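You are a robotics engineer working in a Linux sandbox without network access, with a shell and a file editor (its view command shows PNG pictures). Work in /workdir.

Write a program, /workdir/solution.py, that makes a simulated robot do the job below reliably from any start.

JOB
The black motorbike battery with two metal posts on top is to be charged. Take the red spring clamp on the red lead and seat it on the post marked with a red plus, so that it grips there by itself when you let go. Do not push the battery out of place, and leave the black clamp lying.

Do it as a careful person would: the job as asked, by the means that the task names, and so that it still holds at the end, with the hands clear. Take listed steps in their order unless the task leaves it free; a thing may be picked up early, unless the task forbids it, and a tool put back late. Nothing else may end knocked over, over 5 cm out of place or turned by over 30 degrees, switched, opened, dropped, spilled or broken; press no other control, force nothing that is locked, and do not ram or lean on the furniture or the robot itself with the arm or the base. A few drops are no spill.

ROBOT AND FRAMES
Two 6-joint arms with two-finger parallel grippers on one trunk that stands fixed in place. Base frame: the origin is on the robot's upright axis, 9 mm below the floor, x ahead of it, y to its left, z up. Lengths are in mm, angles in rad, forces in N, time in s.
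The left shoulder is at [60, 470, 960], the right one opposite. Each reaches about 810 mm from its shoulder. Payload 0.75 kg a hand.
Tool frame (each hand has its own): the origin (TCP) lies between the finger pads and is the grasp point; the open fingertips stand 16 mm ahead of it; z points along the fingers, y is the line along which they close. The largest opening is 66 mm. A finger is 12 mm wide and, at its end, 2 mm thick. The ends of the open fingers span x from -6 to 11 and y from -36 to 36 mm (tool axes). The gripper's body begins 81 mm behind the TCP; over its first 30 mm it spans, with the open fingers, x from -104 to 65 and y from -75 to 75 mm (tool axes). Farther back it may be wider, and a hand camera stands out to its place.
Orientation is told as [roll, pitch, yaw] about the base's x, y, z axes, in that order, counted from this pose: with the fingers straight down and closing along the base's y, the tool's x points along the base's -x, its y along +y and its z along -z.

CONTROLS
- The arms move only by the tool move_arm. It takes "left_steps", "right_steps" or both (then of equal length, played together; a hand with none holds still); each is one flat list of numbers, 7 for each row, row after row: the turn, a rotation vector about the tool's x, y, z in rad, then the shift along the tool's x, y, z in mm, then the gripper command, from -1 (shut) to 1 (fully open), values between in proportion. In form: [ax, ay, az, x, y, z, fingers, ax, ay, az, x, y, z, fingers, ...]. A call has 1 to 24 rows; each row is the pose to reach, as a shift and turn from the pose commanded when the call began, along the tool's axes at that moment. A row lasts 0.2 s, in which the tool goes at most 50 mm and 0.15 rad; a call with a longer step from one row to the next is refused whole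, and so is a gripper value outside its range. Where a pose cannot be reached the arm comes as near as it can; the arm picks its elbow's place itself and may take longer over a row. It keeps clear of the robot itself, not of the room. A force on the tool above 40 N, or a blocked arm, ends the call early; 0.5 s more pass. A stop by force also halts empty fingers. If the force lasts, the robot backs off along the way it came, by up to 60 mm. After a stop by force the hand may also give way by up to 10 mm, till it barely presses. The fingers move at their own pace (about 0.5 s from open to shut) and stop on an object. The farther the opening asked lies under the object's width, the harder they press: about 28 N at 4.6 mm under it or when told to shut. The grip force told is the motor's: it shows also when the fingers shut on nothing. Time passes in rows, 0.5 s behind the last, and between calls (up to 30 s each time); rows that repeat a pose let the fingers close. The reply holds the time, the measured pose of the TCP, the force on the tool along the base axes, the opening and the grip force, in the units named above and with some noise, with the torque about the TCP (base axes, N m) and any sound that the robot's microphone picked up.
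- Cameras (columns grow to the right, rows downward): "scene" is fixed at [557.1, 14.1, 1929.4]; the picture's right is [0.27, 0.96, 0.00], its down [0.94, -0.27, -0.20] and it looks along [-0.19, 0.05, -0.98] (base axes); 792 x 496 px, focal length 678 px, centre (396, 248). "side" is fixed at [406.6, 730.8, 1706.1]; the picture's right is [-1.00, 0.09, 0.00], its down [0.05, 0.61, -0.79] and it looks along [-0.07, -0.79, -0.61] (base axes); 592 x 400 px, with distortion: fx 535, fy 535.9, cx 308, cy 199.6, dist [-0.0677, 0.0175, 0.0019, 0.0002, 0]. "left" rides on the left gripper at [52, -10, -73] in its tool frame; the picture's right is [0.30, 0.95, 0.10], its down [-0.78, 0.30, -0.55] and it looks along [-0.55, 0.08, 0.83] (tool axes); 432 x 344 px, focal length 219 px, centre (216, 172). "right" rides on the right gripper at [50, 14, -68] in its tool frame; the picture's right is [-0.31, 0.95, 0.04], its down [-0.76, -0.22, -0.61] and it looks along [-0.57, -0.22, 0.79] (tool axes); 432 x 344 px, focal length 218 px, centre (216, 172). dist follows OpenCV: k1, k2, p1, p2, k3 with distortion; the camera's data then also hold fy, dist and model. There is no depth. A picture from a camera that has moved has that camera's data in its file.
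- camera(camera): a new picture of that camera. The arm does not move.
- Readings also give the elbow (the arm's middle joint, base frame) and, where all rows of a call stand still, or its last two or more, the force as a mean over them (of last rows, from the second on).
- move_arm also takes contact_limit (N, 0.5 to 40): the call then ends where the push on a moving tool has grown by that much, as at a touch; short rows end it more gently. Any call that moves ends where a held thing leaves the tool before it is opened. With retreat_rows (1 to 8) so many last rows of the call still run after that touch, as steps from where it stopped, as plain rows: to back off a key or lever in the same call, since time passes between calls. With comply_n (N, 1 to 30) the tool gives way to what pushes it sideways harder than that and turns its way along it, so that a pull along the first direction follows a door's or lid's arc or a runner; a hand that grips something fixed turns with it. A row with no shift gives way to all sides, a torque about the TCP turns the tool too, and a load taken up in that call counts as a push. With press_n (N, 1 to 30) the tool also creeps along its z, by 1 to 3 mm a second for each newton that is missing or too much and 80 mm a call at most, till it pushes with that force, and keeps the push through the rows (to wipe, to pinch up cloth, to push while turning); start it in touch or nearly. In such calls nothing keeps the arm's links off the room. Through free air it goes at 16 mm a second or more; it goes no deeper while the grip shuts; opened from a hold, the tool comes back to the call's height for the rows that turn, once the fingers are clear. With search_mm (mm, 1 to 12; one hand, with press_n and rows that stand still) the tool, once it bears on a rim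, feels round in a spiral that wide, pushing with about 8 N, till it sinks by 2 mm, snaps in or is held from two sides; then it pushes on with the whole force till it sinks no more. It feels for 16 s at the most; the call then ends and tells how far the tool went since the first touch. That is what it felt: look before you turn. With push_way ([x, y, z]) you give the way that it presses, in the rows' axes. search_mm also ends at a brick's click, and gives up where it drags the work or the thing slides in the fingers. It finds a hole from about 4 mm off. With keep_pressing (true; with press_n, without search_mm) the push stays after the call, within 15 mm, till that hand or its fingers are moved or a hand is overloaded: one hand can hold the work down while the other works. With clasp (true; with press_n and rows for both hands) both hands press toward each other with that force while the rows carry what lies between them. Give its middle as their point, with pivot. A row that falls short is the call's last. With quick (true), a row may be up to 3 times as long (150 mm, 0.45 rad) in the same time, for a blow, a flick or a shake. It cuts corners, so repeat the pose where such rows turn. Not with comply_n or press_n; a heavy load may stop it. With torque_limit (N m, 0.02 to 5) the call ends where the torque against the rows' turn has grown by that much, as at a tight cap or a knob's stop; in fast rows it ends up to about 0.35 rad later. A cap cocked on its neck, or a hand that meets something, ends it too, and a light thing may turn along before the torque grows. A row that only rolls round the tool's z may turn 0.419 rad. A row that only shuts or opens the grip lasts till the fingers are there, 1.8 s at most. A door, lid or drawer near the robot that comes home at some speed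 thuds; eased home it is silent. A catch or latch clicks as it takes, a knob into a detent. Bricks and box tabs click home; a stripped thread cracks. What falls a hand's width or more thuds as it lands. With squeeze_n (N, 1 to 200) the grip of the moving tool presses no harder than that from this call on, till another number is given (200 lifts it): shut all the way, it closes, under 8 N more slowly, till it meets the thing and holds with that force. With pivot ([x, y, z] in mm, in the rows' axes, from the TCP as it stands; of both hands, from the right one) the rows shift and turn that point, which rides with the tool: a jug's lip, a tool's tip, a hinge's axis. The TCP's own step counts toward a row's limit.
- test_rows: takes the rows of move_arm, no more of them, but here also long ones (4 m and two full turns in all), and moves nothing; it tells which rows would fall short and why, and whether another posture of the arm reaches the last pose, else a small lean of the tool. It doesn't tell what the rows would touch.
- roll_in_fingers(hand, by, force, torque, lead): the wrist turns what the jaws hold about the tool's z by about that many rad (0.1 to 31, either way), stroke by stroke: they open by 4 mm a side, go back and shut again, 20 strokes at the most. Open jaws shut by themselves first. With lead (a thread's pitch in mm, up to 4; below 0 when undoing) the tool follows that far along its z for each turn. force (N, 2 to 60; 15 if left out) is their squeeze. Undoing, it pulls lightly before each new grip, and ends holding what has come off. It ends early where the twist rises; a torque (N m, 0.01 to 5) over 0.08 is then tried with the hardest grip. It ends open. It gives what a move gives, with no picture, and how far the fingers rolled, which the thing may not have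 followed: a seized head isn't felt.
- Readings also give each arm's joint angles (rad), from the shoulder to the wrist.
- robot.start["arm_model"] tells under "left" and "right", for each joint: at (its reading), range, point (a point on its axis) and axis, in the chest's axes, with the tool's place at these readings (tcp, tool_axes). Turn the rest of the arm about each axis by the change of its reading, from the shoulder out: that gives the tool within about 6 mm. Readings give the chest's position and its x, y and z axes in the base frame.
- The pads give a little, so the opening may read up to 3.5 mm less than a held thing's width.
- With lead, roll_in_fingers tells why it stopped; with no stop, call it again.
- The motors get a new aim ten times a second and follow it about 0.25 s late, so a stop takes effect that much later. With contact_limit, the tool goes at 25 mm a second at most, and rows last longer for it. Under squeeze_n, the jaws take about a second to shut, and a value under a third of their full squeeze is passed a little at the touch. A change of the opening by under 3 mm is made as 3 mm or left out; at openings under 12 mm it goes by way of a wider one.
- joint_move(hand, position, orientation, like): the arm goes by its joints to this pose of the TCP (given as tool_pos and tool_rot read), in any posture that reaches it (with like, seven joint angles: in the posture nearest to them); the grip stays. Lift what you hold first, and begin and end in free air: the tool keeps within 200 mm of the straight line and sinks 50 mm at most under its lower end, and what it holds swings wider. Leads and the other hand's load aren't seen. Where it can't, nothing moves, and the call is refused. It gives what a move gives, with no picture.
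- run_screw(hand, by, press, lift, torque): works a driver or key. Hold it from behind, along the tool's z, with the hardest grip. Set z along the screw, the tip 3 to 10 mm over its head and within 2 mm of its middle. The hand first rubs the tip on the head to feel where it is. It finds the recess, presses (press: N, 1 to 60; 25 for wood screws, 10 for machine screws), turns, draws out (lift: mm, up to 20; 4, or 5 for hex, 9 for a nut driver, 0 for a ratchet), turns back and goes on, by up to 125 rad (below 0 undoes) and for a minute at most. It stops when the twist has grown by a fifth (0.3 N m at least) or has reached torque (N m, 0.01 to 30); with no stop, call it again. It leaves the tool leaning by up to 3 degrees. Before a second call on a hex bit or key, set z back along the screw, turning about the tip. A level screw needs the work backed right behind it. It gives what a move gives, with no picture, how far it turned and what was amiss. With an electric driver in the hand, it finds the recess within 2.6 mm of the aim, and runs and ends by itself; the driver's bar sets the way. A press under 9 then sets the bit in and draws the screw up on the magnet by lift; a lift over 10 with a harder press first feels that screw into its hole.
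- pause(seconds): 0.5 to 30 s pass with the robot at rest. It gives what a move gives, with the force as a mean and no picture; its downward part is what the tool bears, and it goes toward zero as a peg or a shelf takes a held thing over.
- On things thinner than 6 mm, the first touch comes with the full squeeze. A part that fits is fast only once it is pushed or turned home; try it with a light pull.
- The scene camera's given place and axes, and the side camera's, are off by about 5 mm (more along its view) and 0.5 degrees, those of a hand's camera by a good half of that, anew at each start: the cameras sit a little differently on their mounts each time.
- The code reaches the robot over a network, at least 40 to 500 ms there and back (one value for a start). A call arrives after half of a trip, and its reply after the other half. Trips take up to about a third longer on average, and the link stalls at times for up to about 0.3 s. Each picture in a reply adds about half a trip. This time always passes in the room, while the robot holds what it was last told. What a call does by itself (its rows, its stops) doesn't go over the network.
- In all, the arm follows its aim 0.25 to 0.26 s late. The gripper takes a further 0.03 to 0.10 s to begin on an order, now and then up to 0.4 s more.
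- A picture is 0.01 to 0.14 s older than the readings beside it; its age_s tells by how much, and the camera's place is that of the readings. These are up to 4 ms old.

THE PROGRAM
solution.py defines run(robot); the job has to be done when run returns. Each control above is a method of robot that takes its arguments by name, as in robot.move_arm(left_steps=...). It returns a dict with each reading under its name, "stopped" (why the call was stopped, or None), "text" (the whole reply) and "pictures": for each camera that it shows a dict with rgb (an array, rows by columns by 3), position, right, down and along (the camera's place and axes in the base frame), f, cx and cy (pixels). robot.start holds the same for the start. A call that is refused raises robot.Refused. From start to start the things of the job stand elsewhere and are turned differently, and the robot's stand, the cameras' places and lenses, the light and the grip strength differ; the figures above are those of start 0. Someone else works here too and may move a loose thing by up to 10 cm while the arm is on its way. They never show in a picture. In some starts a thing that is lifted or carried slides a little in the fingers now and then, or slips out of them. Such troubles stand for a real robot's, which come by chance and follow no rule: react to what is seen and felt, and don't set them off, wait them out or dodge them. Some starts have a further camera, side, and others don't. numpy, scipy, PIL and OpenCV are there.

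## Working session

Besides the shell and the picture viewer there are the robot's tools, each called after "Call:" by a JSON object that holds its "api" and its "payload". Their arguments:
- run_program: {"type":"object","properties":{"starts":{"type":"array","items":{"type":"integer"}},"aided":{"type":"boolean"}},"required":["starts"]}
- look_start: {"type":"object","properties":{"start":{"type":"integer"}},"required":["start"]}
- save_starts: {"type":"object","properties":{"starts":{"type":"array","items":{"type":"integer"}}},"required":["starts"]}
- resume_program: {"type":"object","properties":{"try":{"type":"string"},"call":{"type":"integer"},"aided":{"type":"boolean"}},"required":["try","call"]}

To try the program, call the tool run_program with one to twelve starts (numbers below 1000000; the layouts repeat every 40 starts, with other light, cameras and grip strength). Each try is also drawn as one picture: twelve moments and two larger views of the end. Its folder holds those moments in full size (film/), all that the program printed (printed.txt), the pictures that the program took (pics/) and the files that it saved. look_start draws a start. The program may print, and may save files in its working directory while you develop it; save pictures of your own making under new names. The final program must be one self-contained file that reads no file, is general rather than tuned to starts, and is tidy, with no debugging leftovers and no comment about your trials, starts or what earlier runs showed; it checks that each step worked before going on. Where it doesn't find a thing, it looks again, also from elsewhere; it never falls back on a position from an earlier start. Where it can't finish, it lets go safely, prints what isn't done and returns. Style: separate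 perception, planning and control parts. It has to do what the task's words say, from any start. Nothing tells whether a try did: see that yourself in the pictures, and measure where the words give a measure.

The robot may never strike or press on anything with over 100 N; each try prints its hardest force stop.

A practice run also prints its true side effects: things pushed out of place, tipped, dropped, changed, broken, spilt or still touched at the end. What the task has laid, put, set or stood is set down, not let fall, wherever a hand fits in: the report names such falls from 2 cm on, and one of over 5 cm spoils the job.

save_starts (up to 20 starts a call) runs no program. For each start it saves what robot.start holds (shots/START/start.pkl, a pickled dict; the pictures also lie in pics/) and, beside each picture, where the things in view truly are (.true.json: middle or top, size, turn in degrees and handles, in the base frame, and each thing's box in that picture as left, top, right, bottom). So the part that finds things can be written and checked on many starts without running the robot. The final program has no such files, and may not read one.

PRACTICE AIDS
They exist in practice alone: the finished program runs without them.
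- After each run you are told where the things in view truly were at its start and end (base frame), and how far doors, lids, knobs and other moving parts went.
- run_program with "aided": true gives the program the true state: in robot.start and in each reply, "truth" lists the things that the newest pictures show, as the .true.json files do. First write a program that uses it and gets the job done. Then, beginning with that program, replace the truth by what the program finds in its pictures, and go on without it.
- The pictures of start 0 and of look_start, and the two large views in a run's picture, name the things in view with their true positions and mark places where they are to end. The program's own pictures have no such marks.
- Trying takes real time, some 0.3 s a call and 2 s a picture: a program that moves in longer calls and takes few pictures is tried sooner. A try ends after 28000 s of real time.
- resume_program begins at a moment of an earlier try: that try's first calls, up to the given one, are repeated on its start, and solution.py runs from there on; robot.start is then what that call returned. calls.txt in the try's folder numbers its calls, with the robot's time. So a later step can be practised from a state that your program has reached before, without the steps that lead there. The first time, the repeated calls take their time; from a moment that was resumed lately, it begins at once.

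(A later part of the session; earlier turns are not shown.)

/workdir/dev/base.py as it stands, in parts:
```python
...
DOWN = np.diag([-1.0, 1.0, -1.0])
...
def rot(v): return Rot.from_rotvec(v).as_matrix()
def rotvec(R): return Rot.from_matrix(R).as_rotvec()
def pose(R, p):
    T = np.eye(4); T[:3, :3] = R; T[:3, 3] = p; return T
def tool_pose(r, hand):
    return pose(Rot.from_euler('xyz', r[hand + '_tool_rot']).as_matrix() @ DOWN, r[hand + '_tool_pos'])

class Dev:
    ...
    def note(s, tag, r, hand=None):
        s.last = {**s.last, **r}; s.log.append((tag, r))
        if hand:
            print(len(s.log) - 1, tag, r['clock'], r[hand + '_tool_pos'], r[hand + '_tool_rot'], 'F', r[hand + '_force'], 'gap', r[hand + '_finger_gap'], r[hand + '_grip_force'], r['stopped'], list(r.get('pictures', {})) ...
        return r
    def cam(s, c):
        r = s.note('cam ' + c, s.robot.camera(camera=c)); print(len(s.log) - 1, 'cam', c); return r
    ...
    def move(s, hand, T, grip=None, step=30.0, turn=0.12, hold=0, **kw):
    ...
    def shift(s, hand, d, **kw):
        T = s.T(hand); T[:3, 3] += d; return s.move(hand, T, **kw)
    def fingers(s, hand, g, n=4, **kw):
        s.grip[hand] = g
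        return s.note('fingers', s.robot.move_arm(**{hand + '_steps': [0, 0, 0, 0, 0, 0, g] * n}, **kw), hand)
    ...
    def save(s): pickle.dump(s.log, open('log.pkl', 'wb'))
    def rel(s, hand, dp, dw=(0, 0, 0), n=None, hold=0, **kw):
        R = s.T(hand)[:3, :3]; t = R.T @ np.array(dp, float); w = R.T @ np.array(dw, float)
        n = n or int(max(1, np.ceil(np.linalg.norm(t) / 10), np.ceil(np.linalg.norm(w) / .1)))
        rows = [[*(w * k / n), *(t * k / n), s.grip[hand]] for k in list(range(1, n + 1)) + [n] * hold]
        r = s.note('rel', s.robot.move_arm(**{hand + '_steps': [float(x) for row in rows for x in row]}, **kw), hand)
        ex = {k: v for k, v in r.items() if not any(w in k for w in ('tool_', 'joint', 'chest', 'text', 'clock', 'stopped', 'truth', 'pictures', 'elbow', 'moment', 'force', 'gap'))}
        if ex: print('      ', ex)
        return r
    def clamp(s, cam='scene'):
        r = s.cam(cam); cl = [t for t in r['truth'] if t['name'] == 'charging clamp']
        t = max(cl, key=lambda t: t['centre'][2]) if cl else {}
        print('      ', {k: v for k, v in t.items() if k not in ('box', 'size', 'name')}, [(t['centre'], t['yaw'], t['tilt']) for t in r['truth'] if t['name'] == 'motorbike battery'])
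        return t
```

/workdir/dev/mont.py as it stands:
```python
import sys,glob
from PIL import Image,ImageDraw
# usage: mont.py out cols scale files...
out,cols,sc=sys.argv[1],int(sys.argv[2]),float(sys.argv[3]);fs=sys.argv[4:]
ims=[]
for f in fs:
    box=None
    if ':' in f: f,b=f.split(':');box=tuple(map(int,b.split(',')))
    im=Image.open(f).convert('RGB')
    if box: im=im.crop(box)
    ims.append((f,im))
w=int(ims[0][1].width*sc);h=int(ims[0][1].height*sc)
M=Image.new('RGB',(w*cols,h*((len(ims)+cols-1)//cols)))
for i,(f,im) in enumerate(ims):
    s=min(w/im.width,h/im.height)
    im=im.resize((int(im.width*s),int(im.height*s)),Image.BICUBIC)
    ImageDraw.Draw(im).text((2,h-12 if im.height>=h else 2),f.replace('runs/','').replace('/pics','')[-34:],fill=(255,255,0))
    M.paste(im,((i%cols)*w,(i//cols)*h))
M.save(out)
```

```bash
cd /workdir/dev; cat > e4.py <<'E'
def run(robot):
    d = Dev(robot)
    try:
        h = 'left'
        cl = min([t for t in robot.start['truth'] if t['name'] == 'charging clamp'], key=lambda t: t['centre'][1])
        c = np.array(cl['centre']); a = np.radians(cl['yaw'] + 90)
        R = rot([0, 0, a]) @ rot([0, 0.52, 0]) @ DOWN
        jaw = c + rot([0, 0, a]) @ [-31, 0, 2]
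        z = R[:, 2]
        tcp = jaw - 6 * z
        d.move(h, pose(R, tcp + [0, 0, 170])); d.clamp(h); d.cam('scene'); d.cam('side')
        d.move(h, pose(R, tcp + [0, 0, 100])); d.clamp(h)
        d.move(h, pose(R, tcp + [0, 0, 50])); d.move(h, pose(R, tcp + [0, 0, 30])); d.clamp(h); d.cam('side')
        d.move(h, pose(R, tcp), step=8); d.clamp(h); d.cam('side')
        d.rel(h, [0, 0, -6], hold=2); d.clamp(h)
        r = d.fingers(h, -1); d.clamp(h)
        d.shift(h, [0, 0, 200]); d.clamp(h)
        R2 = rot([0, 0, -0.8]) @ rot([0, -np.pi / 2 + 0.45, 0]) @ DOWN
        d.move(h, pose(R2, [435, 20, 1110])); d.clamp(h); d.cam('side'); d.cam('scene')
        R3 = rot([0, 0, 1.0]) @ rot([0, -0.7, 0]) @ DOWN
        d.move('right', pose(R3, [390, -80, 1060])); d.cam('right')
        d.move(h, pose(R2, [435, 20, 1080])); d.clamp(h)
        d.move(h, pose(R2, [435, 20, 1060])); d.clamp(h); d.cam('side'); d.cam('scene'); d.cam('right')
    finally:
        d.save()
E
cat base.py e4.py > ../solution.py
```

```text
(no output)
```

Call:
{"api": "run_program", "payload": {"starts": [2], "aided": true}}

```text
start 2: the program ran to its end; ended at 22 s after 32 calls; force stops 0; side effects: none; picture: runs/009_start2/film.png
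truly, at the start (base frame, mm): charging clamp middle [419.0, 142.0, 894.0], turned -90.0 degrees; motorbike battery middle [487.0, 5.0, 954.0], turned -174.0 degrees; charging clamp middle [420.0, 262.0, 894.0], turned -90.0 degrees; clean spark plug middle [466.0, -519.0, 895.0], turned 45.0 degrees; battery pack middle [442.0, -259.0, 912.0], turned -86.0 degrees; sooty spark plug middle [545.0, -560.0, 895.0], turned 20.0 degrees; black charging lead middle [577.0, 340.0, 890.0]; battery pack middle [571.0, -272.0, 912.0], turned -89.0 degrees; red charging lead middle [623.0, 91.0, 890.0]; spark plug tester switch middle [689.0, -545.0, 943.0], turned to 0.0 degrees (shut 0.0, open 90.0)
truly, at the end (base frame, mm): charging clamp middle [409.0, 141.0, 894.0], turned -96.0 degrees; motorbike battery middle [487.0, 5.0, 954.0], turned -174.0 degrees; battery pack middle [442.0, -259.0, 912.0], turned -86.0 degrees; red charging lead middle [617.0, 88.0, 890.0]; charger mode dial middle [694.0, 102.0, 971.0], turned to 0.0 degrees (shut 0.0, open 90.0); battery pack middle [571.0, -272.0, 912.0], turned -89.0 degrees; charging clamp middle [420.0, 262.0, 894.0], turned -90.0 degrees; battery charger switch middle [695.0, 175.0, 943.0], turned to 0.0 degrees (shut 0.0, open 90.0); tool pack charger switch middle [692.0, -175.0, 943.0], turned to 0.0 degrees (shut 0.0, open 90.0); electrics bench first drawer middle [587.0, 91.0, 767.0], slid to 0.0 (shut 0.0, open 440.0); black charging lead middle [577.0, 340.0, 890.0]; electrics bench second drawer middle [585.0, 91.0, 661.0], slid to 0.0 (shut 0.0, open 440.0)
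truly, parts that move: spark plug tester switch turns from 0 (shut) to 90 (open) degrees: 0 at the start, 0 to 0 on the way, 0 at the end; charger mode dial turns from 0 (shut) to 90 (open) degrees: 0 at the start, 0 to 0 on the way, 0 at the end; battery charger switch turns from 0 (shut) to 90 (open) degrees: 0 at the start, 0 to 0 on the way, 0 at the end; electrics bench first drawer slides from 0 (shut) to 440 (open) mm: 0 at the start, 0 to 0 on the way, 0 at the end; electrics bench second drawer slides from 0 (shut) to 440 (open) mm: 0 at the start, 0 to 0 on the way, 0 at the end; tool pack charger switch turns from 0 (shut) to 90 (open) degrees: 0 at the start, 0 to 0 on the way, 0 at the end; electrics bench third drawer slides from 0 (shut) to 440 (open) mm: 0 at the start, 0 to 0 on the way, 0 at the end
19.0, 142.0, 894.0], 'yaw': -90.0, 'tilt': 94, 'foot_top_z': [882.0, 906.0]} [([487.0, 5.0, 954.0], -174.0, 0)]
7 move 4.3 [391.7, 140.4, 947.9] [0.0, 0.534, 0.0] F [8.2, -7.1, 5.4] gap 66.1 0.1 None [] None
8 move 5.1 [391.3, 143.8, 924.8] [0.014, 0.525, 0.007] F [13.8, -11.4, 3.4] gap 66.1 0.0 None [] None
9 cam left
       {'centre': [419.0, 142.0, 894.0], 'yaw': -90.0, 'tilt': 94, 'foot_top_z': [882.0, 906.0]} [([487.0, 5.0, 954.0], -174.0, 0)]
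10 cam side
11 move 6.5 [392.4, 141.3, 906.6] [-0.01, 0.508, -0.005] F [8.5, -6.7, 4.2] gap 66.1 0.0 None [] None
12 cam left
       {'centre': [419.0, 142.0, 894.0], 'yaw': -90.0, 'tilt': 94, 'foot_top_z': [882.0, 906.0]} [([487.0, 5.0, 954.0], -174.0, 0)]
13 cam side
14 rel 8.0 [392.9, 141.2, 905.4] [-0.026, 0.506, -0.019] F [19.8, -12.2, 13.0] gap 65.5 0.1 None [] None
15 cam left
       {'centre': [419.0, 142.0, 894.0], 'yaw': -90.0, 'tilt': 94, 'foot_top_z': [882.0, 906.0]} [([487.0, 5.0, 954.0], -174.0, 0)]
16 fingers 9.9 [391.5, 136.3, 904.5] [-0.042, 0.503, -0.016] F [1.4, -4.2, 5.9] gap 23.8 25.9 None [] None
17 cam left
       {'centre': [420.0, 140.0, 894.0], 'yaw': -90.0, 'tilt': 94, 'foot_top_z': [882.0, 906.0]} [([487.0, 5.0, 954.0], -174.0, 0)]
18 move 12.0 [394.5, 137.7, 1034.9] [-0.028, 0.49, -0.004] F [-1.2, 0.0, -1.3] gap 0.0 20.3 stopped in row 6 (left hand): the held thing left the tool; the commanded pose is now the measured one [] None
19 cam left
       {'centre': [409.0, 141.0, 894.0], 'yaw': -96.0, 'tilt': 94, 'foot_top_z': [882.0, 906.0]} [([487.0, 5.0, 954.0], -174.0, 0)]
20 move 15.7 [436.3, 19.6, 1096.8] [0.014, -1.089, -0.804] F [12.6, -16.3, 2.2] gap 0.0 20.4 None [] None
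21 cam left
       {'centre': [409.0, 141.0, 894.0], 'yaw': -96.0, 'tilt': 94, 'foot_top_z': [882.0, 906.0]} [([487.0, 5.0, 954.0], -174.0, 0)]
22 cam side
23 cam scene
24 move 19.5 [388.6, -85.8, 1055.1] [-0.012, -0.679, 1.002] F [-10.9, -11.0, -5.3] gap 66.1 0.0 None [] None
25 cam right
26 move 20.5 [434.0, 19.8, 1083.2] [0.007, -1.124, -0.808] F [9.8, -14.2, 2.0] gap 0.0 20.3 None [] None
27 cam left
       {'centre': [409.0, 141.0, 894.0], 'yaw': -96.0, 'tilt': 94, 'foot_top_z': [882.0, 906.0]} [([487.0, 5.0, 954.0], -174.0, 0)]
28 move 21.5 [432.9, 20.6, 1073.3] [0.0, -1.148, -0.806] F [2.4, -7.0, 4.0] gap 0.0 20.3 None [] None
29 cam left
       {'centre': [409.0, 141.0, 894.0], 'yaw': -96.0, 'tilt': 94, 'foot_top_z': [882.0, 906.0]} [([487.0, 5.0, 954.0], -174.0, 0)]
30 cam side
31 cam scene
32 cam right
```

```bash
cd /workdir; p=runs/009_start2/pics; head -22 runs/009_start2/printed.txt; ls $p/*.png | xargs -n1 basename | tr '\n' ' '
```

```text
1 move 1.4 [365.9, 155.3, 1093.3] [-0.005, 0.389, -0.004] F [-24.0, 18.1, -16.9] gap 66.1 0.0 None [] None
2 cam left
       {'centre': [419.0, 142.0, 894.0], 'yaw': -90.0, 'tilt': 94, 'foot_top_z': [882.0, 906.0]} [([487.0, 5.0, 954.0], -174.0, 0)]
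3 cam scene
4 cam side
5 move 3.2 [390.6, 142.2, 1004.3] [0.002, 0.527, 0.002] F [-4.7, 3.4, 2.6] gap 66.1 0.0 None [] None
6 cam left
       {'centre': [419.0, 142.0, 894.0], 'yaw': -90.0, 'tilt': 94, 'foot_top_z': [882.0, 906.0]} [([487.0, 5.0, 954.0], -174.0, 0)]
7 move 4.3 [391.7, 140.4, 947.9] [0.0, 0.534, 0.0] F [8.2, -7.1, 5.4] gap 66.1 0.1 None [] None
8 move 5.1 [391.3, 143.8, 924.8] [0.014, 0.525, 0.007] F [13.8, -11.4, 3.4] gap 66.1 0.0 None [] None
9 cam left
       {'centre': [419.0, 142.0, 894.0], 'yaw': -90.0, 'tilt': 94, 'foot_top_z': [882.0, 906.0]} [([487.0, 5.0, 954.0], -174.0, 0)]
10 cam side
11 move 6.5 [392.4, 141.3, 906.6] [-0.01, 0.508, -0.005] F [8.5, -6.7, 4.2] gap 66.1 0.0 None [] None
12 cam left
       {'centre': [419.0, 142.0, 894.0], 'yaw': -90.0, 'tilt': 94, 'foot_top_z': [882.0, 906.0]} [([487.0, 5.0, 954.0], -174.0, 0)]
13 cam side
14 rel 8.0 [392.9, 141.2, 905.4] [-0.026, 0.506, -0.019] F [19.8, -12.2, 13.0] gap 65.5 0.1 None [] None
15 cam left
       {'centre': [419.0, 142.0, 894.0], 'yaw': -90.0, 'tilt': 94, 'foot_top_z': [882.0, 906.0]} [([487.0, 5.0, 954.0], -174.0, 0)]
16 fingers 9.9 [391.5, 136.3, 904.5] [-0.042, 0.503, -0.016] F [1.4, -4.2, 5.9] gap 23.8 25.9 None [] None
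17 cam left
000_left.png 000_right.png 000_scene.png 000_side.png 002_left.png 003_scene.png 004_side.png 006_left.png 009_left.png 010_side.png 012_left.png 013_side.png 016_left.png 018_left.png 021_left.png 023_left.png 024_side.png 025_scene.png 027_right.png 029_left.png 032_left.png 033_side.png 034_scene.png 035_right.png 
```

```bash
cd /workdir; p=runs/009_start2/pics; python3 dev/mont.py /tmp/a.png 3 1.2 $p/006_left.png $p/009_left.png $p/012_left.png $p/016_left.png $p/018_left.png $p/013_side.png:300,150,460,280 $p/023_left.png $p/032_left.png $p/035_right.png
```

```text
(no output)
```

View /tmp/a.png

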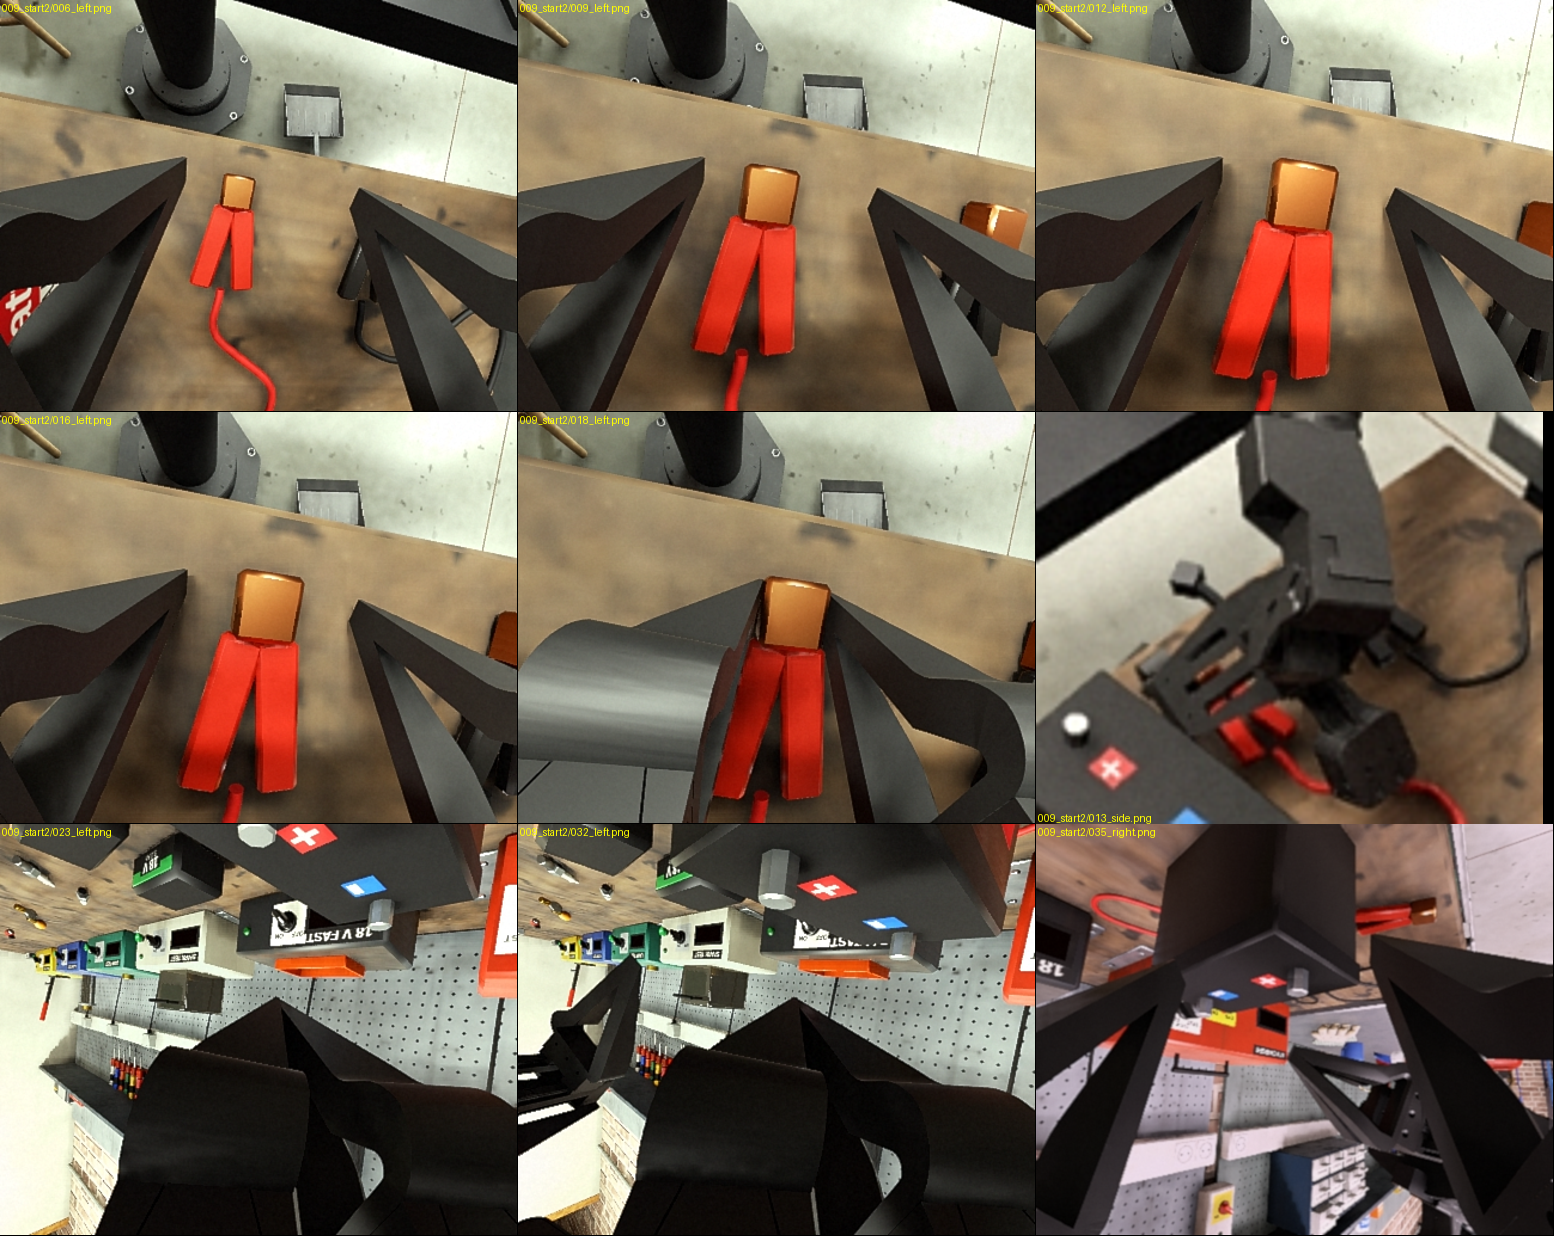

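```bash
cd /workdir/dev; python3 - <<'E'
import pickle
L=pickle.load(open('../runs/009_start2/log.pkl','rb'))
print(L[1][1]['text'][-420:]); print(L[18][1]['text'][-300:])
E
cat > kin.py <<'E'
X, Y, Z = np.eye(3)
class Kinematics:
    AXES = (Z, Y, Y, X, Y, X)
    def __init__(self, start, hand):
        model = start['arm_model'][hand]
        points = np.array(model['point']) + start['chest position']
        tcp = np.array(model['tcp']) + start['chest position']
        self.shoulder = points[1]
        self.upper = np.linalg.norm(points[3] - points[1])
        self.fore = np.linalg.norm(points[5] - points[3])
        self.palm = np.linalg.norm(tcp - points[5])
    def chain(self, q):
        R, p = np.eye(3), self.shoulder
        axes, points = [], []
        for axis, angle, length in zip(self.AXES, q, (0, self.upper, self.fore, 0, 0, self.palm)):
            axes.append(R @ axis); points.append(p)
            R = R @ rot(axis * angle); p = p + R[:, 0] * length
        return pose(R @ rot(Y * np.pi / 2), p), np.array(axes), np.array(points)
    def forward(self, q): return self.chain(q)[0]
    def jacobian(self, q):
        T, axes, points = self.chain(q)
        return np.hstack([np.cross(axes, T[:3, 3] - points), axes]).T
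    def inverse(self, T):
        w = T[:3, 3] - self.palm * T[:3, 2] - self.shoulder
        d = np.linalg.norm(w)
        bend = np.arccos(np.clip((d * d - self.upper ** 2 - self.fore ** 2) / (2 * self.upper * self.fore), -1, 1))
        waist = np.arctan2(w[1], w[0])
        lift = -np.arcsin(w[2] / d) - np.arctan2(self.fore * np.sin(bend), self.upper + self.fore * np.cos(bend))
        W = (rot(Z * waist) @ rot(Y * (lift + bend))).T @ T[:3, :3] @ rot(-Y * np.pi / 2)
        return np.array([waist, lift, bend, np.arctan2(W[1, 0], -W[2, 0]), np.arccos(np.clip(W[0, 0], -1, 1)), np.arctan2(W[0, 1], W[0, 2])])

class JArm:
    def __init__(s, d, hand):
        s.d, s.h = d, hand
        s.k = Kinematics(d.robot.start if 'arm_model' in d.robot.start else MODEL, hand); s.cmd = d.T(hand)
    def q(s): return s.k.inverse(s.d.T(s.h))
    def play(s, qs, **kw):
        for i in range(0, len(qs), 24):
            rows = []
            for q in qs[i:i + 24]:
                T = s.k.forward(q); D = np.linalg.inv(s.cmd) @ T
                rows += [*rotvec(D[:3, :3]), *D[:3, 3], s.d.grip[s.h]]
            r = s.d.robot.move_arm(**{s.h + '_steps': [float(x) for x in rows]}, **kw)
            s.cmd = T
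            if r['stopped']: s.cmd = tool_pose(r, s.h)
            r['cmd'] = s.cmd; r['hand'] = s.h
            s.d.note('play', r, s.h)
            if 'heard' in r: print('   HEARD', r['heard'])
            if r['stopped']: break
        return r
    def path(s, *goals, step=25, turn=.1, hold=0, **kw):
        qs = []; a = s.k.inverse(s.cmd)
        for b in goals:
            v = np.array([s.k.jacobian(a + (b - a) * t) @ (b - a) for t in np.linspace(0, 1, 5)])
            n = int(max(1, np.ceil(np.linalg.norm(v[:, :3], axis=1).max() / step), np.ceil(np.linalg.norm(v[:, 3:], axis=1).max() / turn)))
            qs += [a + (b - a) * (i + 1) / n for i in range(n)]; a = b
        return s.play(qs + [a] * hold, **kw)
E
cat > e5.py <<'E'
def run(robot):
    d = Dev(robot)
    try:
        a = JArm(d, 'left')
        R2 = rot([0, 0, -0.1]) @ rot([0, -np.pi / 2 + 0.3, 0]) @ DOWN
        q = a.k.inverse(pose(R2, [450, 120, 1130])); print(q)
        a.path(q)
        for j in range(6):
            for dq in (.06, .03, 0, .01, .02, .03, .04, 0):
                a.path(q + np.eye(6)[j] * dq, step=10, turn=.03, hold=2)
    finally:
        d.save()
E
cat base.py kin.py e5.py > ../solution.py
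```

```text
 1156.8]
right_tool_rot: [0.002, 0.011, -0.004]
right_force: [-1.4, -0.9, -0.9]
right_moment: [0.06, 0.06, 0.0]
right_finger_gap: 66.1
right_grip_force: 0.0
right_joint angles: [0.0, -0.335, 0.0, 1.588, 0.002, 1.899, 0.002]
right_elbow: [16.9, -470.0, 1263.0]
left joints allow a turn about the tool's z of: [3.84, -2.094]
chest position: [0.1, 0.0, 960.1]
chest axes: [[1.0, 0.0, 0.0], [0.0, 1.0, 0.0], [0.0, 0.0, 1.0]]
: [16.9, -470.0, 1263.0]
left joints allow a turn about the tool's z of: [3.84, -2.094]
chest position: [0.1, 0.0, 960.1]
chest axes: [[1.0, 0.0, 0.0], [0.0, 1.0, 0.0], [0.0, 0.0, 1.0]]
heard: thud
stopped in row 6 (left hand): the held thing left the tool; the commanded pose is now the measured one
```

Call:
{"api": "run_program", "payload": {"starts": [2,5], "aided": true}}

```text
start 2: the program ran to its end; ended at 68 s after 49 calls; force stops 0; side effects: none; picture: runs/010_start2/film.png
truly, at the start (base frame, mm): charging clamp middle [419.0, 142.0, 894.0], turned -90.0 degrees; motorbike battery middle [487.0, 5.0, 954.0], turned -174.0 degrees; charging clamp middle [420.0, 262.0, 894.0], turned -90.0 degrees; clean spark plug middle [466.0, -519.0, 895.0], turned 45.0 degrees; battery pack middle [442.0, -259.0, 912.0], turned -86.0 degrees; sooty spark plug middle [545.0, -560.0, 895.0], turned 20.0 degrees; black charging lead middle [577.0, 340.0, 890.0]; battery pack middle [571.0, -272.0, 912.0], turned -89.0 degrees; red charging lead middle [623.0, 91.0, 890.0]; spark plug tester switch middle [689.0, -545.0, 943.0], turned to 0.0 degrees (shut 0.0, open 90.0)
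truly, at the end (base frame, mm): charging clamp middle [419.0, 142.0, 894.0], turned -90.0 degrees; motorbike battery middle [487.0, 5.0, 954.0], turned -174.0 degrees; charging clamp middle [420.0, 262.0, 894.0], turned -90.0 degrees; charger mode dial middle [694.0, 102.0, 971.0], turned to 0.0 degrees (shut 0.0, open 90.0); red charging lead middle [623.0, 91.0, 890.0]; battery charger switch middle [695.0, 175.0, 943.0], turned to 0.0 degrees (shut 0.0, open 90.0); clean spark plug middle [466.0, -519.0, 895.0], turned 45.0 degrees; black charging lead middle [577.0, 340.0, 890.0]; battery pack middle [442.0, -259.0, 912.0], turned -86.0 degrees; sooty spark plug middle [545.0, -560.0, 895.0], turned 20.0 degrees; electrics bench first drawer middle [587.0, 91.0, 767.0], slid to 0.0 (shut 0.0, open 440.0); tool pack charger switch middle [692.0, -175.0, 943.0], turned to 0.0 degrees (shut 0.0, open 90.0); battery pack middle [571.0, -272.0, 912.0], turned -89.0 degrees; spark plug tester switch middle [689.0, -545.0, 943.0], turned to 0.0 degrees (shut 0.0, open 90.0)
truly, parts that move: spark plug tester switch turns from 0 (shut) to 90 (open) degrees: 0 at the start, 0 to 0 on the way, 0 at the end; charger mode dial turns from 0 (shut) to 90 (open) degrees: 0 at the start, 0 to 0 on the way, 0 at the end; battery charger switch turns from 0 (shut) to 90 (open) degrees: 0 at the start, 0 to 0 on the way, 0 at the end; electrics bench first drawer slides from 0 (shut) to 440 (open) mm: 0 at the start, 0 to 0 on the way, 0 at the end; tool pack charger switch turns from 0 (shut) to 90 (open) degrees: 0 at the start, 0 to 0 on the way, 0 at the end
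1121.5] [0.218, -1.281, -0.321] F [0.9, -0.3, -8.5] gap 66.1 0.0 None [] None
27 play 39.4 [452.8, 117.7, 1119.2] [0.162, -1.271, -0.26] F [0.5, 2.1, -8.4] gap 66.1 0.2 None [] None
28 play 40.8 [451.6, 117.4, 1115.2] [0.084, -1.253, -0.18] F [2.0, -3.8, -5.1] gap 66.1 0.1 None [] None
29 play 42.0 [451.6, 117.4, 1115.3] [0.086, -1.253, -0.181] F [1.5, 0.1, -6.3] gap 66.1 0.1 None [] None
30 play 43.2 [452.0, 117.4, 1116.5] [0.105, -1.26, -0.201] F [1.8, -0.1, -6.1] gap 66.1 0.0 None [] None
31 play 44.4 [452.6, 117.5, 1118.7] [0.138, -1.269, -0.234] F [1.2, 0.6, -6.4] gap 66.1 0.1 None [] None
32 play 45.6 [453.2, 117.0, 1120.3] [0.161, -1.276, -0.259] F [2.6, -6.0, -4.4] gap 66.1 0.1 None [] None
33 play 47.0 [451.4, 117.6, 1115.4] [0.078, -1.248, -0.171] F [-1.1, 2.3, -9.2] gap 66.1 0.0 None [] None
34 play 48.5 [452.3, 128.6, 1115.7] [0.131, -1.25, -0.169] F [3.1, -1.9, -6.6] gap 66.1 0.2 None [] None
35 play 49.7 [451.9, 124.2, 1115.9] [0.11, -1.25, -0.169] F [-0.8, -1.6, -7.4] gap 66.1 0.1 None [] None
36 play 50.9 [451.6, 119.1, 1115.9] [0.084, -1.25, -0.169] F [-0.2, -0.9, -6.3] gap 66.1 0.0 None [] None
37 play 52.1 [451.5, 119.0, 1115.9] [0.091, -1.25, -0.178] F [2.2, -3.4, -5.7] gap 66.1 0.1 None [] None
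38 play 53.3 [452.2, 121.1, 1116.6] [0.082, -1.255, -0.157] F [4.2, -2.4, -4.9] gap 66.1 0.0 None [] None
39 play 54.5 [452.1, 122.6, 1116.8] [0.091, -1.255, -0.157] F [4.1, -3.9, -4.6] gap 66.1 0.1 None [] None
40 play 55.7 [452.2, 123.5, 1116.8] [0.096, -1.255, -0.157] F [6.3, -9.6, -2.2] gap 66.1 0.1 None [] None
41 play 57.1 [451.5, 118.7, 1116.2] [0.07, -1.252, -0.157] F [4.3, -8.3, -3.3] gap 66.1 0.0 None [] None
42 play 58.7 [451.5, 117.5, 1116.0] [0.246, -1.243, -0.349] F [-0.2, 1.7, -8.2] gap 66.1 0.0 None [] None
43 play 60.1 [451.7, 117.9, 1116.2] [0.175, -1.248, -0.271] F [3.0, -0.2, -5.5] gap 66.1 0.0 None [] None
44 play 61.5 [451.7, 117.5, 1116.2] [0.086, -1.251, -0.178] F [4.3, -7.7, -3.1] gap 66.1 0.0 None [] None
45 play 62.7 [451.7, 117.7, 1116.2] [0.088, -1.251, -0.178] F [2.0, 1.9, -6.6] gap 66.1 0.1 None [] None
46 play 63.9 [451.7, 117.6, 1116.2] [0.126, -1.25, -0.22] F [2.5, -4.3, -5.3] gap 66.1 0.1 None [] None
47 play 65.1 [451.7, 117.6, 1116.2] [0.164, -1.248, -0.26] F [3.0, -4.6, -4.0] gap 66.1 0.1 None [] None
48 play 66.3 [451.7, 117.6, 1116.2] [0.164, -1.248, -0.26] F [3.1, -4.4, -5.1] gap 66.1 0.0 None [] None
49 play 67.7 [451.5, 117.3, 1116.4] [0.08, -1.251, -0.174] F [2.9, -3.7, -3.7] gap 66.1 0.1 None [] None

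start 5: the program ran to its end; ended at 75 s after 49 calls; force stops 0; side effects: none; picture: runs/010_start5/film.png
truly, at the start (base frame, mm): charging clamp middle [377.0, 196.0, 884.0], turned -91.0 degrees; motorbike battery middle [480.0, 56.0, 948.0], turned -18.0 degrees; clean spark plug middle [435.0, -464.0, 886.0], turned -18.0 degrees; charging clamp middle [379.0, 316.0, 884.0], turned -91.0 degrees; sooty spark plug middle [496.0, -507.0, 886.0], turned 19.0 degrees; red charging lead middle [554.0, 147.0, 880.0]; black charging lead middle [502.0, 376.0, 880.0]; battery pack middle [393.0, -185.0, 903.0], turned -138.0 degrees; spark plug tester switch middle [640.0, -494.0, 934.0], turned to 0.0 degrees (shut 0.0, open 90.0); charger mode dial middle [652.0, 153.0, 962.0], turned to 0.0 degrees (shut 0.0, open 90.0); battery charger switch middle [653.0, 226.0, 934.0], turned to 0.0 degrees (shut 0.0, open 90.0); tail lamp bulb middle [450.0, -766.0, 888.0], turned -31.0 degrees; spark plug tester test button middle [642.0, -574.0, 917.0], slid to -0.0 (shut 0.0, open 5.0); battery pack middle [527.0, -196.0, 903.0], turned -83.0 degrees; spark plug tester hood middle [737.0, -471.0, 1053.0], turned to -0.0 degrees (shut 0.0, open 100.0)
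truly, at the end (base frame, mm): charging clamp middle [377.0, 196.0, 884.0], turned -91.0 degrees; motorbike battery middle [480.0, 56.0, 948.0], turned -18.0 degrees; charger mode dial middle [652.0, 153.0, 962.0], turned to 0.0 degrees (shut 0.0, open 90.0); red charging lead middle [554.0, 147.0, 880.0]; battery charger switch middle [653.0, 226.0, 934.0], turned to 0.0 degrees (shut 0.0, open 90.0); clean spark plug middle [435.0, -464.0, 886.0], turned -18.0 degrees; charging clamp middle [379.0, 316.0, 884.0], turned -91.0 degrees; sooty spark plug middle [496.0, -507.0, 886.0], turned 19.0 degrees; black charging lead middle [502.0, 376.0, 880.0]; tool pack charger switch middle [647.0, -124.0, 934.0], turned to 0.0 degrees (shut 0.0, open 90.0); electrics bench first drawer middle [545.0, 143.0, 758.0], slid to 0.0 (shut 0.0, open 440.0); battery pack middle [393.0, -185.0, 903.0], turned -138.0 degrees; battery pack middle [527.0, -196.0, 903.0], turned -83.0 degrees; spark plug tester switch middle [640.0, -494.0, 934.0], turned to 0.0 degrees (shut 0.0, open 90.0); tail lamp bulb middle [450.0, -766.0, 888.0], turned -31.0 degrees; spark plug tester test button middle [642.0, -574.0, 917.0], slid to -0.0 (shut 0.0, open 5.0)
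truly, parts that move: spark plug tester switch turns from 0 (shut) to 90 (open) degrees: 0 at the start, 0 to 0 on the way, 0 at the end; charger mode dial turns from 0 (shut) to 90 (open) degrees: 0 at the start, 0 to 0 on the way, 0 at the end; battery charger switch turns from 0 (shut) to 90 (open) degrees: 0 at the start, 0 to 0 on the way, 0 at the end; spark plug tester test button slides from 0 (shut) to 5 (open) mm: -0 at the start, -0 to -0 on the way, -0 at the end; spark plug tester hood turns from 0 (shut) to 100 (open) degrees: -0 at the start, -0 to -0 on the way, -0 at the end; tool pack charger switch turns from 0 (shut) to 90 (open) degrees: 0 at the start, 0 to 0 on the way, 0 at the end; electrics bench first drawer slides from 0 (shut) to 440 (open) mm: 0 at the start, 0 to 0 on the way, 0 at the end
4] [0.21, -1.288, -0.311] F [1.2, -1.0, -6.5] gap 66.1 0.1 None [] None
27 play 43.6 [452.2, 117.4, 1120.2] [0.14, -1.274, -0.241] F [1.3, -1.0, -6.7] gap 66.1 0.0 None [] None
28 play 45.2 [450.6, 117.8, 1114.8] [0.075, -1.25, -0.173] F [1.8, -2.7, -7.0] gap 66.1 0.0 None [] None
29 play 46.5 [451.4, 118.3, 1116.6] [0.092, -1.256, -0.189] F [0.6, 0.8, -7.6] gap 66.1 0.0 None [] None
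30 play 47.9 [451.9, 118.1, 1119.3] [0.105, -1.265, -0.199] F [0.1, 2.1, -6.6] gap 66.1 0.1 None [] None
31 play 49.2 [452.5, 117.4, 1121.2] [0.131, -1.274, -0.227] F [1.5, -3.3, -5.0] gap 66.1 0.1 None [] None
32 play 50.6 [453.0, 117.3, 1123.3] [0.155, -1.284, -0.255] F [3.8, -7.4, -2.0] gap 66.1 0.0 None [] None
33 play 52.1 [450.9, 117.5, 1116.8] [0.066, -1.251, -0.16] F [2.4, -3.3, -5.0] gap 66.1 0.0 None [] None
34 play 53.7 [451.9, 129.2, 1117.6] [0.122, -1.253, -0.159] F [4.4, -4.5, -4.9] gap 66.1 0.1 None [] None
35 play 55.1 [451.7, 124.5, 1117.5] [0.096, -1.255, -0.157] F [1.7, -4.7, -3.4] gap 66.1 0.0 None [] None
36 play 56.4 [451.1, 118.3, 1116.9] [0.072, -1.253, -0.164] F [2.3, -5.1, -4.2] gap 66.1 0.0 None [] None
37 play 57.7 [451.2, 118.3, 1117.1] [0.075, -1.255, -0.167] F [7.5, -7.6, -2.6] gap 66.1 0.2 None [] None
38 play 59.1 [451.3, 121.1, 1116.6] [0.082, -1.252, -0.16] F [3.0, -2.6, -5.7] gap 66.1 0.2 None [] None
39 play 60.4 [451.5, 122.6, 1117.0] [0.091, -1.252, -0.162] F [3.9, -3.1, -5.3] gap 66.1 0.1 None [] None
40 play 61.8 [451.5, 124.1, 1117.3] [0.1, -1.253, -0.162] F [3.5, -2.5, -4.4] gap 66.1 0.1 None [] None
41 play 63.4 [451.6, 119.0, 1119.1] [0.071, -1.253, -0.157] F [-2.1, 2.4, -7.1] gap 66.1 0.0 None [] None
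42 play 65.1 [451.4, 116.9, 1119.4] [0.225, -1.248, -0.332] F [5.7, -9.4, -0.8] gap 66.1 0.1 None [] None
43 play 66.5 [451.6, 116.8, 1120.0] [0.136, -1.257, -0.236] F [6.0, -7.7, -0.1] gap 66.1 0.1 None [] None
44 play 67.8 [451.4, 117.1, 1119.0] [0.06, -1.255, -0.154] F [4.9, -8.9, -0.6] gap 66.1 0.0 None [] None
45 play 69.1 [451.6, 117.6, 1119.5] [0.07, -1.259, -0.164] F [5.5, -5.5, -1.8] gap 66.1 0.1 None [] None
46 play 70.5 [451.5, 117.0, 1119.3] [0.103, -1.258, -0.201] F [4.6, -10.2, -0.9] gap 66.1 0.1 None [] None
47 play 71.8 [451.5, 117.7, 1118.9] [0.133, -1.255, -0.229] F [3.0, -3.5, -2.7] gap 66.1 0.1 None [] None
48 play 73.2 [451.5, 117.4, 1118.9] [0.168, -1.253, -0.269] F [4.3, -7.1, -1.2] gap 66.1 0.0 None [] None
49 play 74.7 [451.4, 116.9, 1119.2] [0.054, -1.259, -0.15] F [4.8, -8.9, -0.3] gap 66.1 0.0 None [] None
```

```bash
cd /workdir/dev; cat > an1.py <<'E'
exec(open('base.py').read()+open('kin.py').read())
import sys
np.set_printoptions(precision=2,suppress=True,linewidth=200)
L=pickle.load(open(f'../runs/{sys.argv[1]}/log.pkl','rb'))
k=Kinematics(L[0][1],'left')
q0=k.inverse(L[1][1]['cmd']);print(q0, L[1][1]['left_joint angles'], k.inverse(tool_pose(L[1][1],'left')),k.upper,k.fore,k.palm)
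E=[];Tq=[]
for t,r in L[1:]:
    qc=k.inverse(r['cmd']);q=k.inverse(tool_pose(r,'left'));J=k.jacobian(q);J[:3]/=1000
    tau=J.T@np.r_[r.get('left_mean force',r['left_force']),r['left_moment']]
    E.append(q-qc);Tq.append(tau)
    if len(sys.argv)>2: print(((qc-q0)*1000).round().astype(int),((q-q0)*1000).round(1),tau)
E=np.array(E);Tq=np.array(Tq)
for j in range(6): print(j,np.polyfit(E[:,j],Tq[:,j],1),np.corrcoef(E[:,j],Tq[:,j])[0,1].round(2),(E[:,j].min()*1000).round(1),(E[:,j].max()*1000).round(1))
E
python3 an1.py 010_start2 v | awk 'NR<=27 || NR>50'; python3 an1.py 010_start5
```

```text
[-1.03 -1.26  1.47  1.35  0.9  -1.6 ] [1.026, 0.103, 0.0, 1.66, -1.34, 0.908, 1.595] [-1.03 -1.27  1.46  1.34  0.91 -1.6 ] 305.8587092106419 299.9428945649488 199.70851258772126
[0 0 0 0 0 0] [ 0.4 -9.6 -6.7 -7.1 11.3  3.6] [ 0.02 -2.99 -2.92  0.95  0.02 -0.05]
[60  0  0  0  0  0] [55.2 -9.6 -1.9 -7.2  1.2  5.6] [-0.05 -1.4  -0.48  0.35  0.54  0.11]
[30  0  0  0  0  0] [29.7 -9.  -3.  -7.7  5.7  5. ] [ 1.4  -1.7   0.04 -0.06  0.79 -0.09]
[0 0 0 0 0 0] [ 1.7 -7.4 -2.7 -7.6  6.3  4.7] [ 0.97 -1.38 -0.38  0.04  0.86 -0.13]
[10  0  0  0  0  0] [ 6.7 -6.9 -0.7 -1.6  0.8 -2.1] [-0.79 -1.43 -1.67  0.7  -0.14  0.08]
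[20  0  0  0  0  0] [17.8 -7.1 -1.4 -7.4  0.7  2.7] [-0.18 -0.81 -0.46  0.27  0.34  0.06]
[30  0  0  0  0  0] [26.3 -6.5 -2.7 -9.2 -0.5  4.9] [-0.35 -1.77 -1.35  0.31 -0.09 -0.12]
[40  0  0  0  0  0] [33.7 -7.7 -0.9 -7.6  4.   3.5] [ 0.48 -1.45  0.23 -0.15  0.51 -0.08]
[0 0 0 0 0 0] [ 2.4 -5.5 -1.4 -3.9  5.8 -1. ] [ 1.7  -1.21  1.15 -0.2   1.67  0.04]
[ 0 60  0  0  0  0] [ 2.1 52.5 -0.4 -1.8  2.1 -1.4] [ 1.48 -1.67  0.38  0.08  0.95  0.04]
[ 0 30  0  0  0  0] [ 0.9 52.5 -0.6 -3.9  2.9  4.2] [-0.16  2.2   0.55 -0.33 -0.39 -0.05]
[0 0 0 0 0 0] [ 0.3 29.8 -1.2 -4.1  4.6 -0.6] [-1.05  3.63  0.33 -0.25 -1.66 -0.02]
[ 0 10  0  0  0  0] [ 0.9 29.3 -0.2 -6.   4.3  3.5] [ 0.13  2.76  1.56 -0.49 -0.58  0.04]
[ 0 20  0  0  0  0] [-0.  30.7 -1.8 -2.6  1.7 -3.1] [-1.36  0.47 -1.56  0.58 -1.5   0.07]
[ 0 30  0  0  0  0] [ 0.  30.4 -1.1 -3.5  1.5 -2.8] [-0.1  -0.48 -1.05  0.4  -0.41  0.01]
[ 0 40  0  0  0  0] [-0.1 30.8 -1.3  0.5  1.8 -5. ] [ 0.64 -2.35 -1.39  0.43  0.21 -0.05]
[0 0 0 0 0 0] [-0.2 29.6 -0.4 -2.   2.6  1.2] [-1.64  3.2  -0.39  0.03 -2.02  0.02]
[ 0  0 60  0  0  0] [-1.1 28.3 50.1 -8.   5.5  1.1] [-2.62  2.53 -2.86  0.93 -3.07  0.06]
[ 0  0 30  0  0  0] [-0.8 26.3 43.9 -0.9  5.  -1.2] [ 0.32  4.17  3.16 -1.34 -0.39 -0.1 ]
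[0 0 0 0 0 0] [-0.7 26.5  6.4 -7.8  5.7  6.2] [ 0.15  4.38  3.61 -1.22 -0.28  0.05]
[ 0  0 10  0  0  0] [-1.  26.6  7.3 -2.4  6.3 -2.1] [-1.43  2.58 -0.62  0.08 -1.76 -0.05]
[ 0  0 20  0  0  0] [-0.9 25.  16.6 -4.5  3.3  0.7] [-2.63  2.59 -1.81  0.55 -2.73  0.05]
[ 0  0 30  0  0  0] [-1.  24.1 25.3 -3.4  2.8 -4.3] [-2.27  1.91 -3.02  0.75 -2.67 -0.08]
[ 0  0 40  0  0  0] [-0.3 24.8 31.9 -3.3  1.3 -3.6] [-2.32  2.25 -2.81  0.95 -2.88  0.06]
[0 0 0 0 0 0] [-0.4 24.2 15.   0.2  0.6 -0.2] [ 0.13  3.95  3.17 -1.29 -0.25 -0.06]
[ 0  0  0 60  0  0] [-0.8 24.5  7.8 46.6  1.4  8.7] [ 0.08  3.93  3.21 -1.35 -0.34 -0.11]
0 [130.31  -0.27] 0.19 -6.3 2.4
1 [149.26  -0.49] 0.97 -9.6 29.8
2 [321.     0.23] 0.84 -9.9 15.0
3 [ 5.35 -0.28] 0.03 -13.4 2.9
4 [56.94 -0.84] 0.18 -3.7 12.5
5 [ 0.71 -0.01] 0.04 -8.1 8.7
[-1.03 -1.26  1.47  1.35  0.9  -1.6 ] [1.026, 0.103, 0.0, 1.663, -1.342, 0.904, 1.602] [-1.03 -1.27  1.47  1.34  0.91 -1.6 ] 305.8625998712495 300.09581803150803 199.8128624488423
0 [180.84  -0.35] 0.28 -7.3 3.5
1 [142.44  -0.44] 0.95 -10.7 28.1
2 [283.65  -0.31] 0.76 -7.0 11.6
3 [11.3  -0.17] 0.06 -8.9 2.6
4 [18.2  -0.74] 0.06 -4.1 12.8
5 [ 5.24 -0.01] 0.34 -8.7 7.9
```

```bash
cd /workdir/dev; cat >> kin.py <<'E'
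    def settle(s, T, n=2, rise=15):
        goal = s.k.inverse(T)
        up = np.linalg.solve(s.k.jacobian(goal), [0, 0, 1, 0, 0, 0])
        back = up * rise + np.sign(up + 1e-9) * np.array([.012, .045, .025, .015, .015, .015])
        if not hasattr(s, 'bias'): s.bias = np.zeros(6)
        for i in range(n):
            s.path(goal + s.bias + back, goal + s.bias + back, goal + s.bias, step=10)
            s.bias += goal - s.q()
E
cat > e4.py <<'E'
def run(robot):
    d = Dev(robot)
    try:
        h = 'left'; a = JArm(d, h)
        R = rot([0, 0.3, 0]) @ DOWN
        tcp = np.array([386.5, 139, 906.])
        a.path(a.k.inverse(pose(R, tcp + [0, 0, 170])), a.k.inverse(pose(R, tcp + [0, 0, 100]))); d.clamp(h)
        a.settle(pose(R, tcp + [0, 0, 20])); d.clamp(h)
        a.path(a.k.inverse(pose(R, tcp)) + a.bias, step=5); d.clamp(h)
        r = d.fingers(h, -1); d.clamp(h)
        a.path(a.k.inverse(pose(R, tcp + [0, 0, 80])), a.k.inverse(pose(R, tcp + [0, 0, 170]))); d.clamp(h)
        R2 = rot([0, 0, -1.6]) @ rot([0, -np.pi / 2 + 0.23, 0]) @ DOWN
        a.path(a.k.inverse(pose(R2, [433, 15, 1100]))); d.clamp(h); d.cam('side'); d.cam('scene')
        R3 = rot([0, 0, 0.5]) @ rot([0, -0.7, 0]) @ DOWN
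        d.move('right', pose(R3, [360, -60, 1060])); d.cam('right')
        a.settle(pose(R2, [433, 15, 1070])); d.clamp(h)
        a.settle(pose(R2, [433, 15, 1045])); d.clamp(h); d.cam('side'); d.cam('scene'); d.cam('right')
    finally:
        d.save()
E
cat base.py kin.py e4.py > ../solution.py
```

```text
(no output)
```

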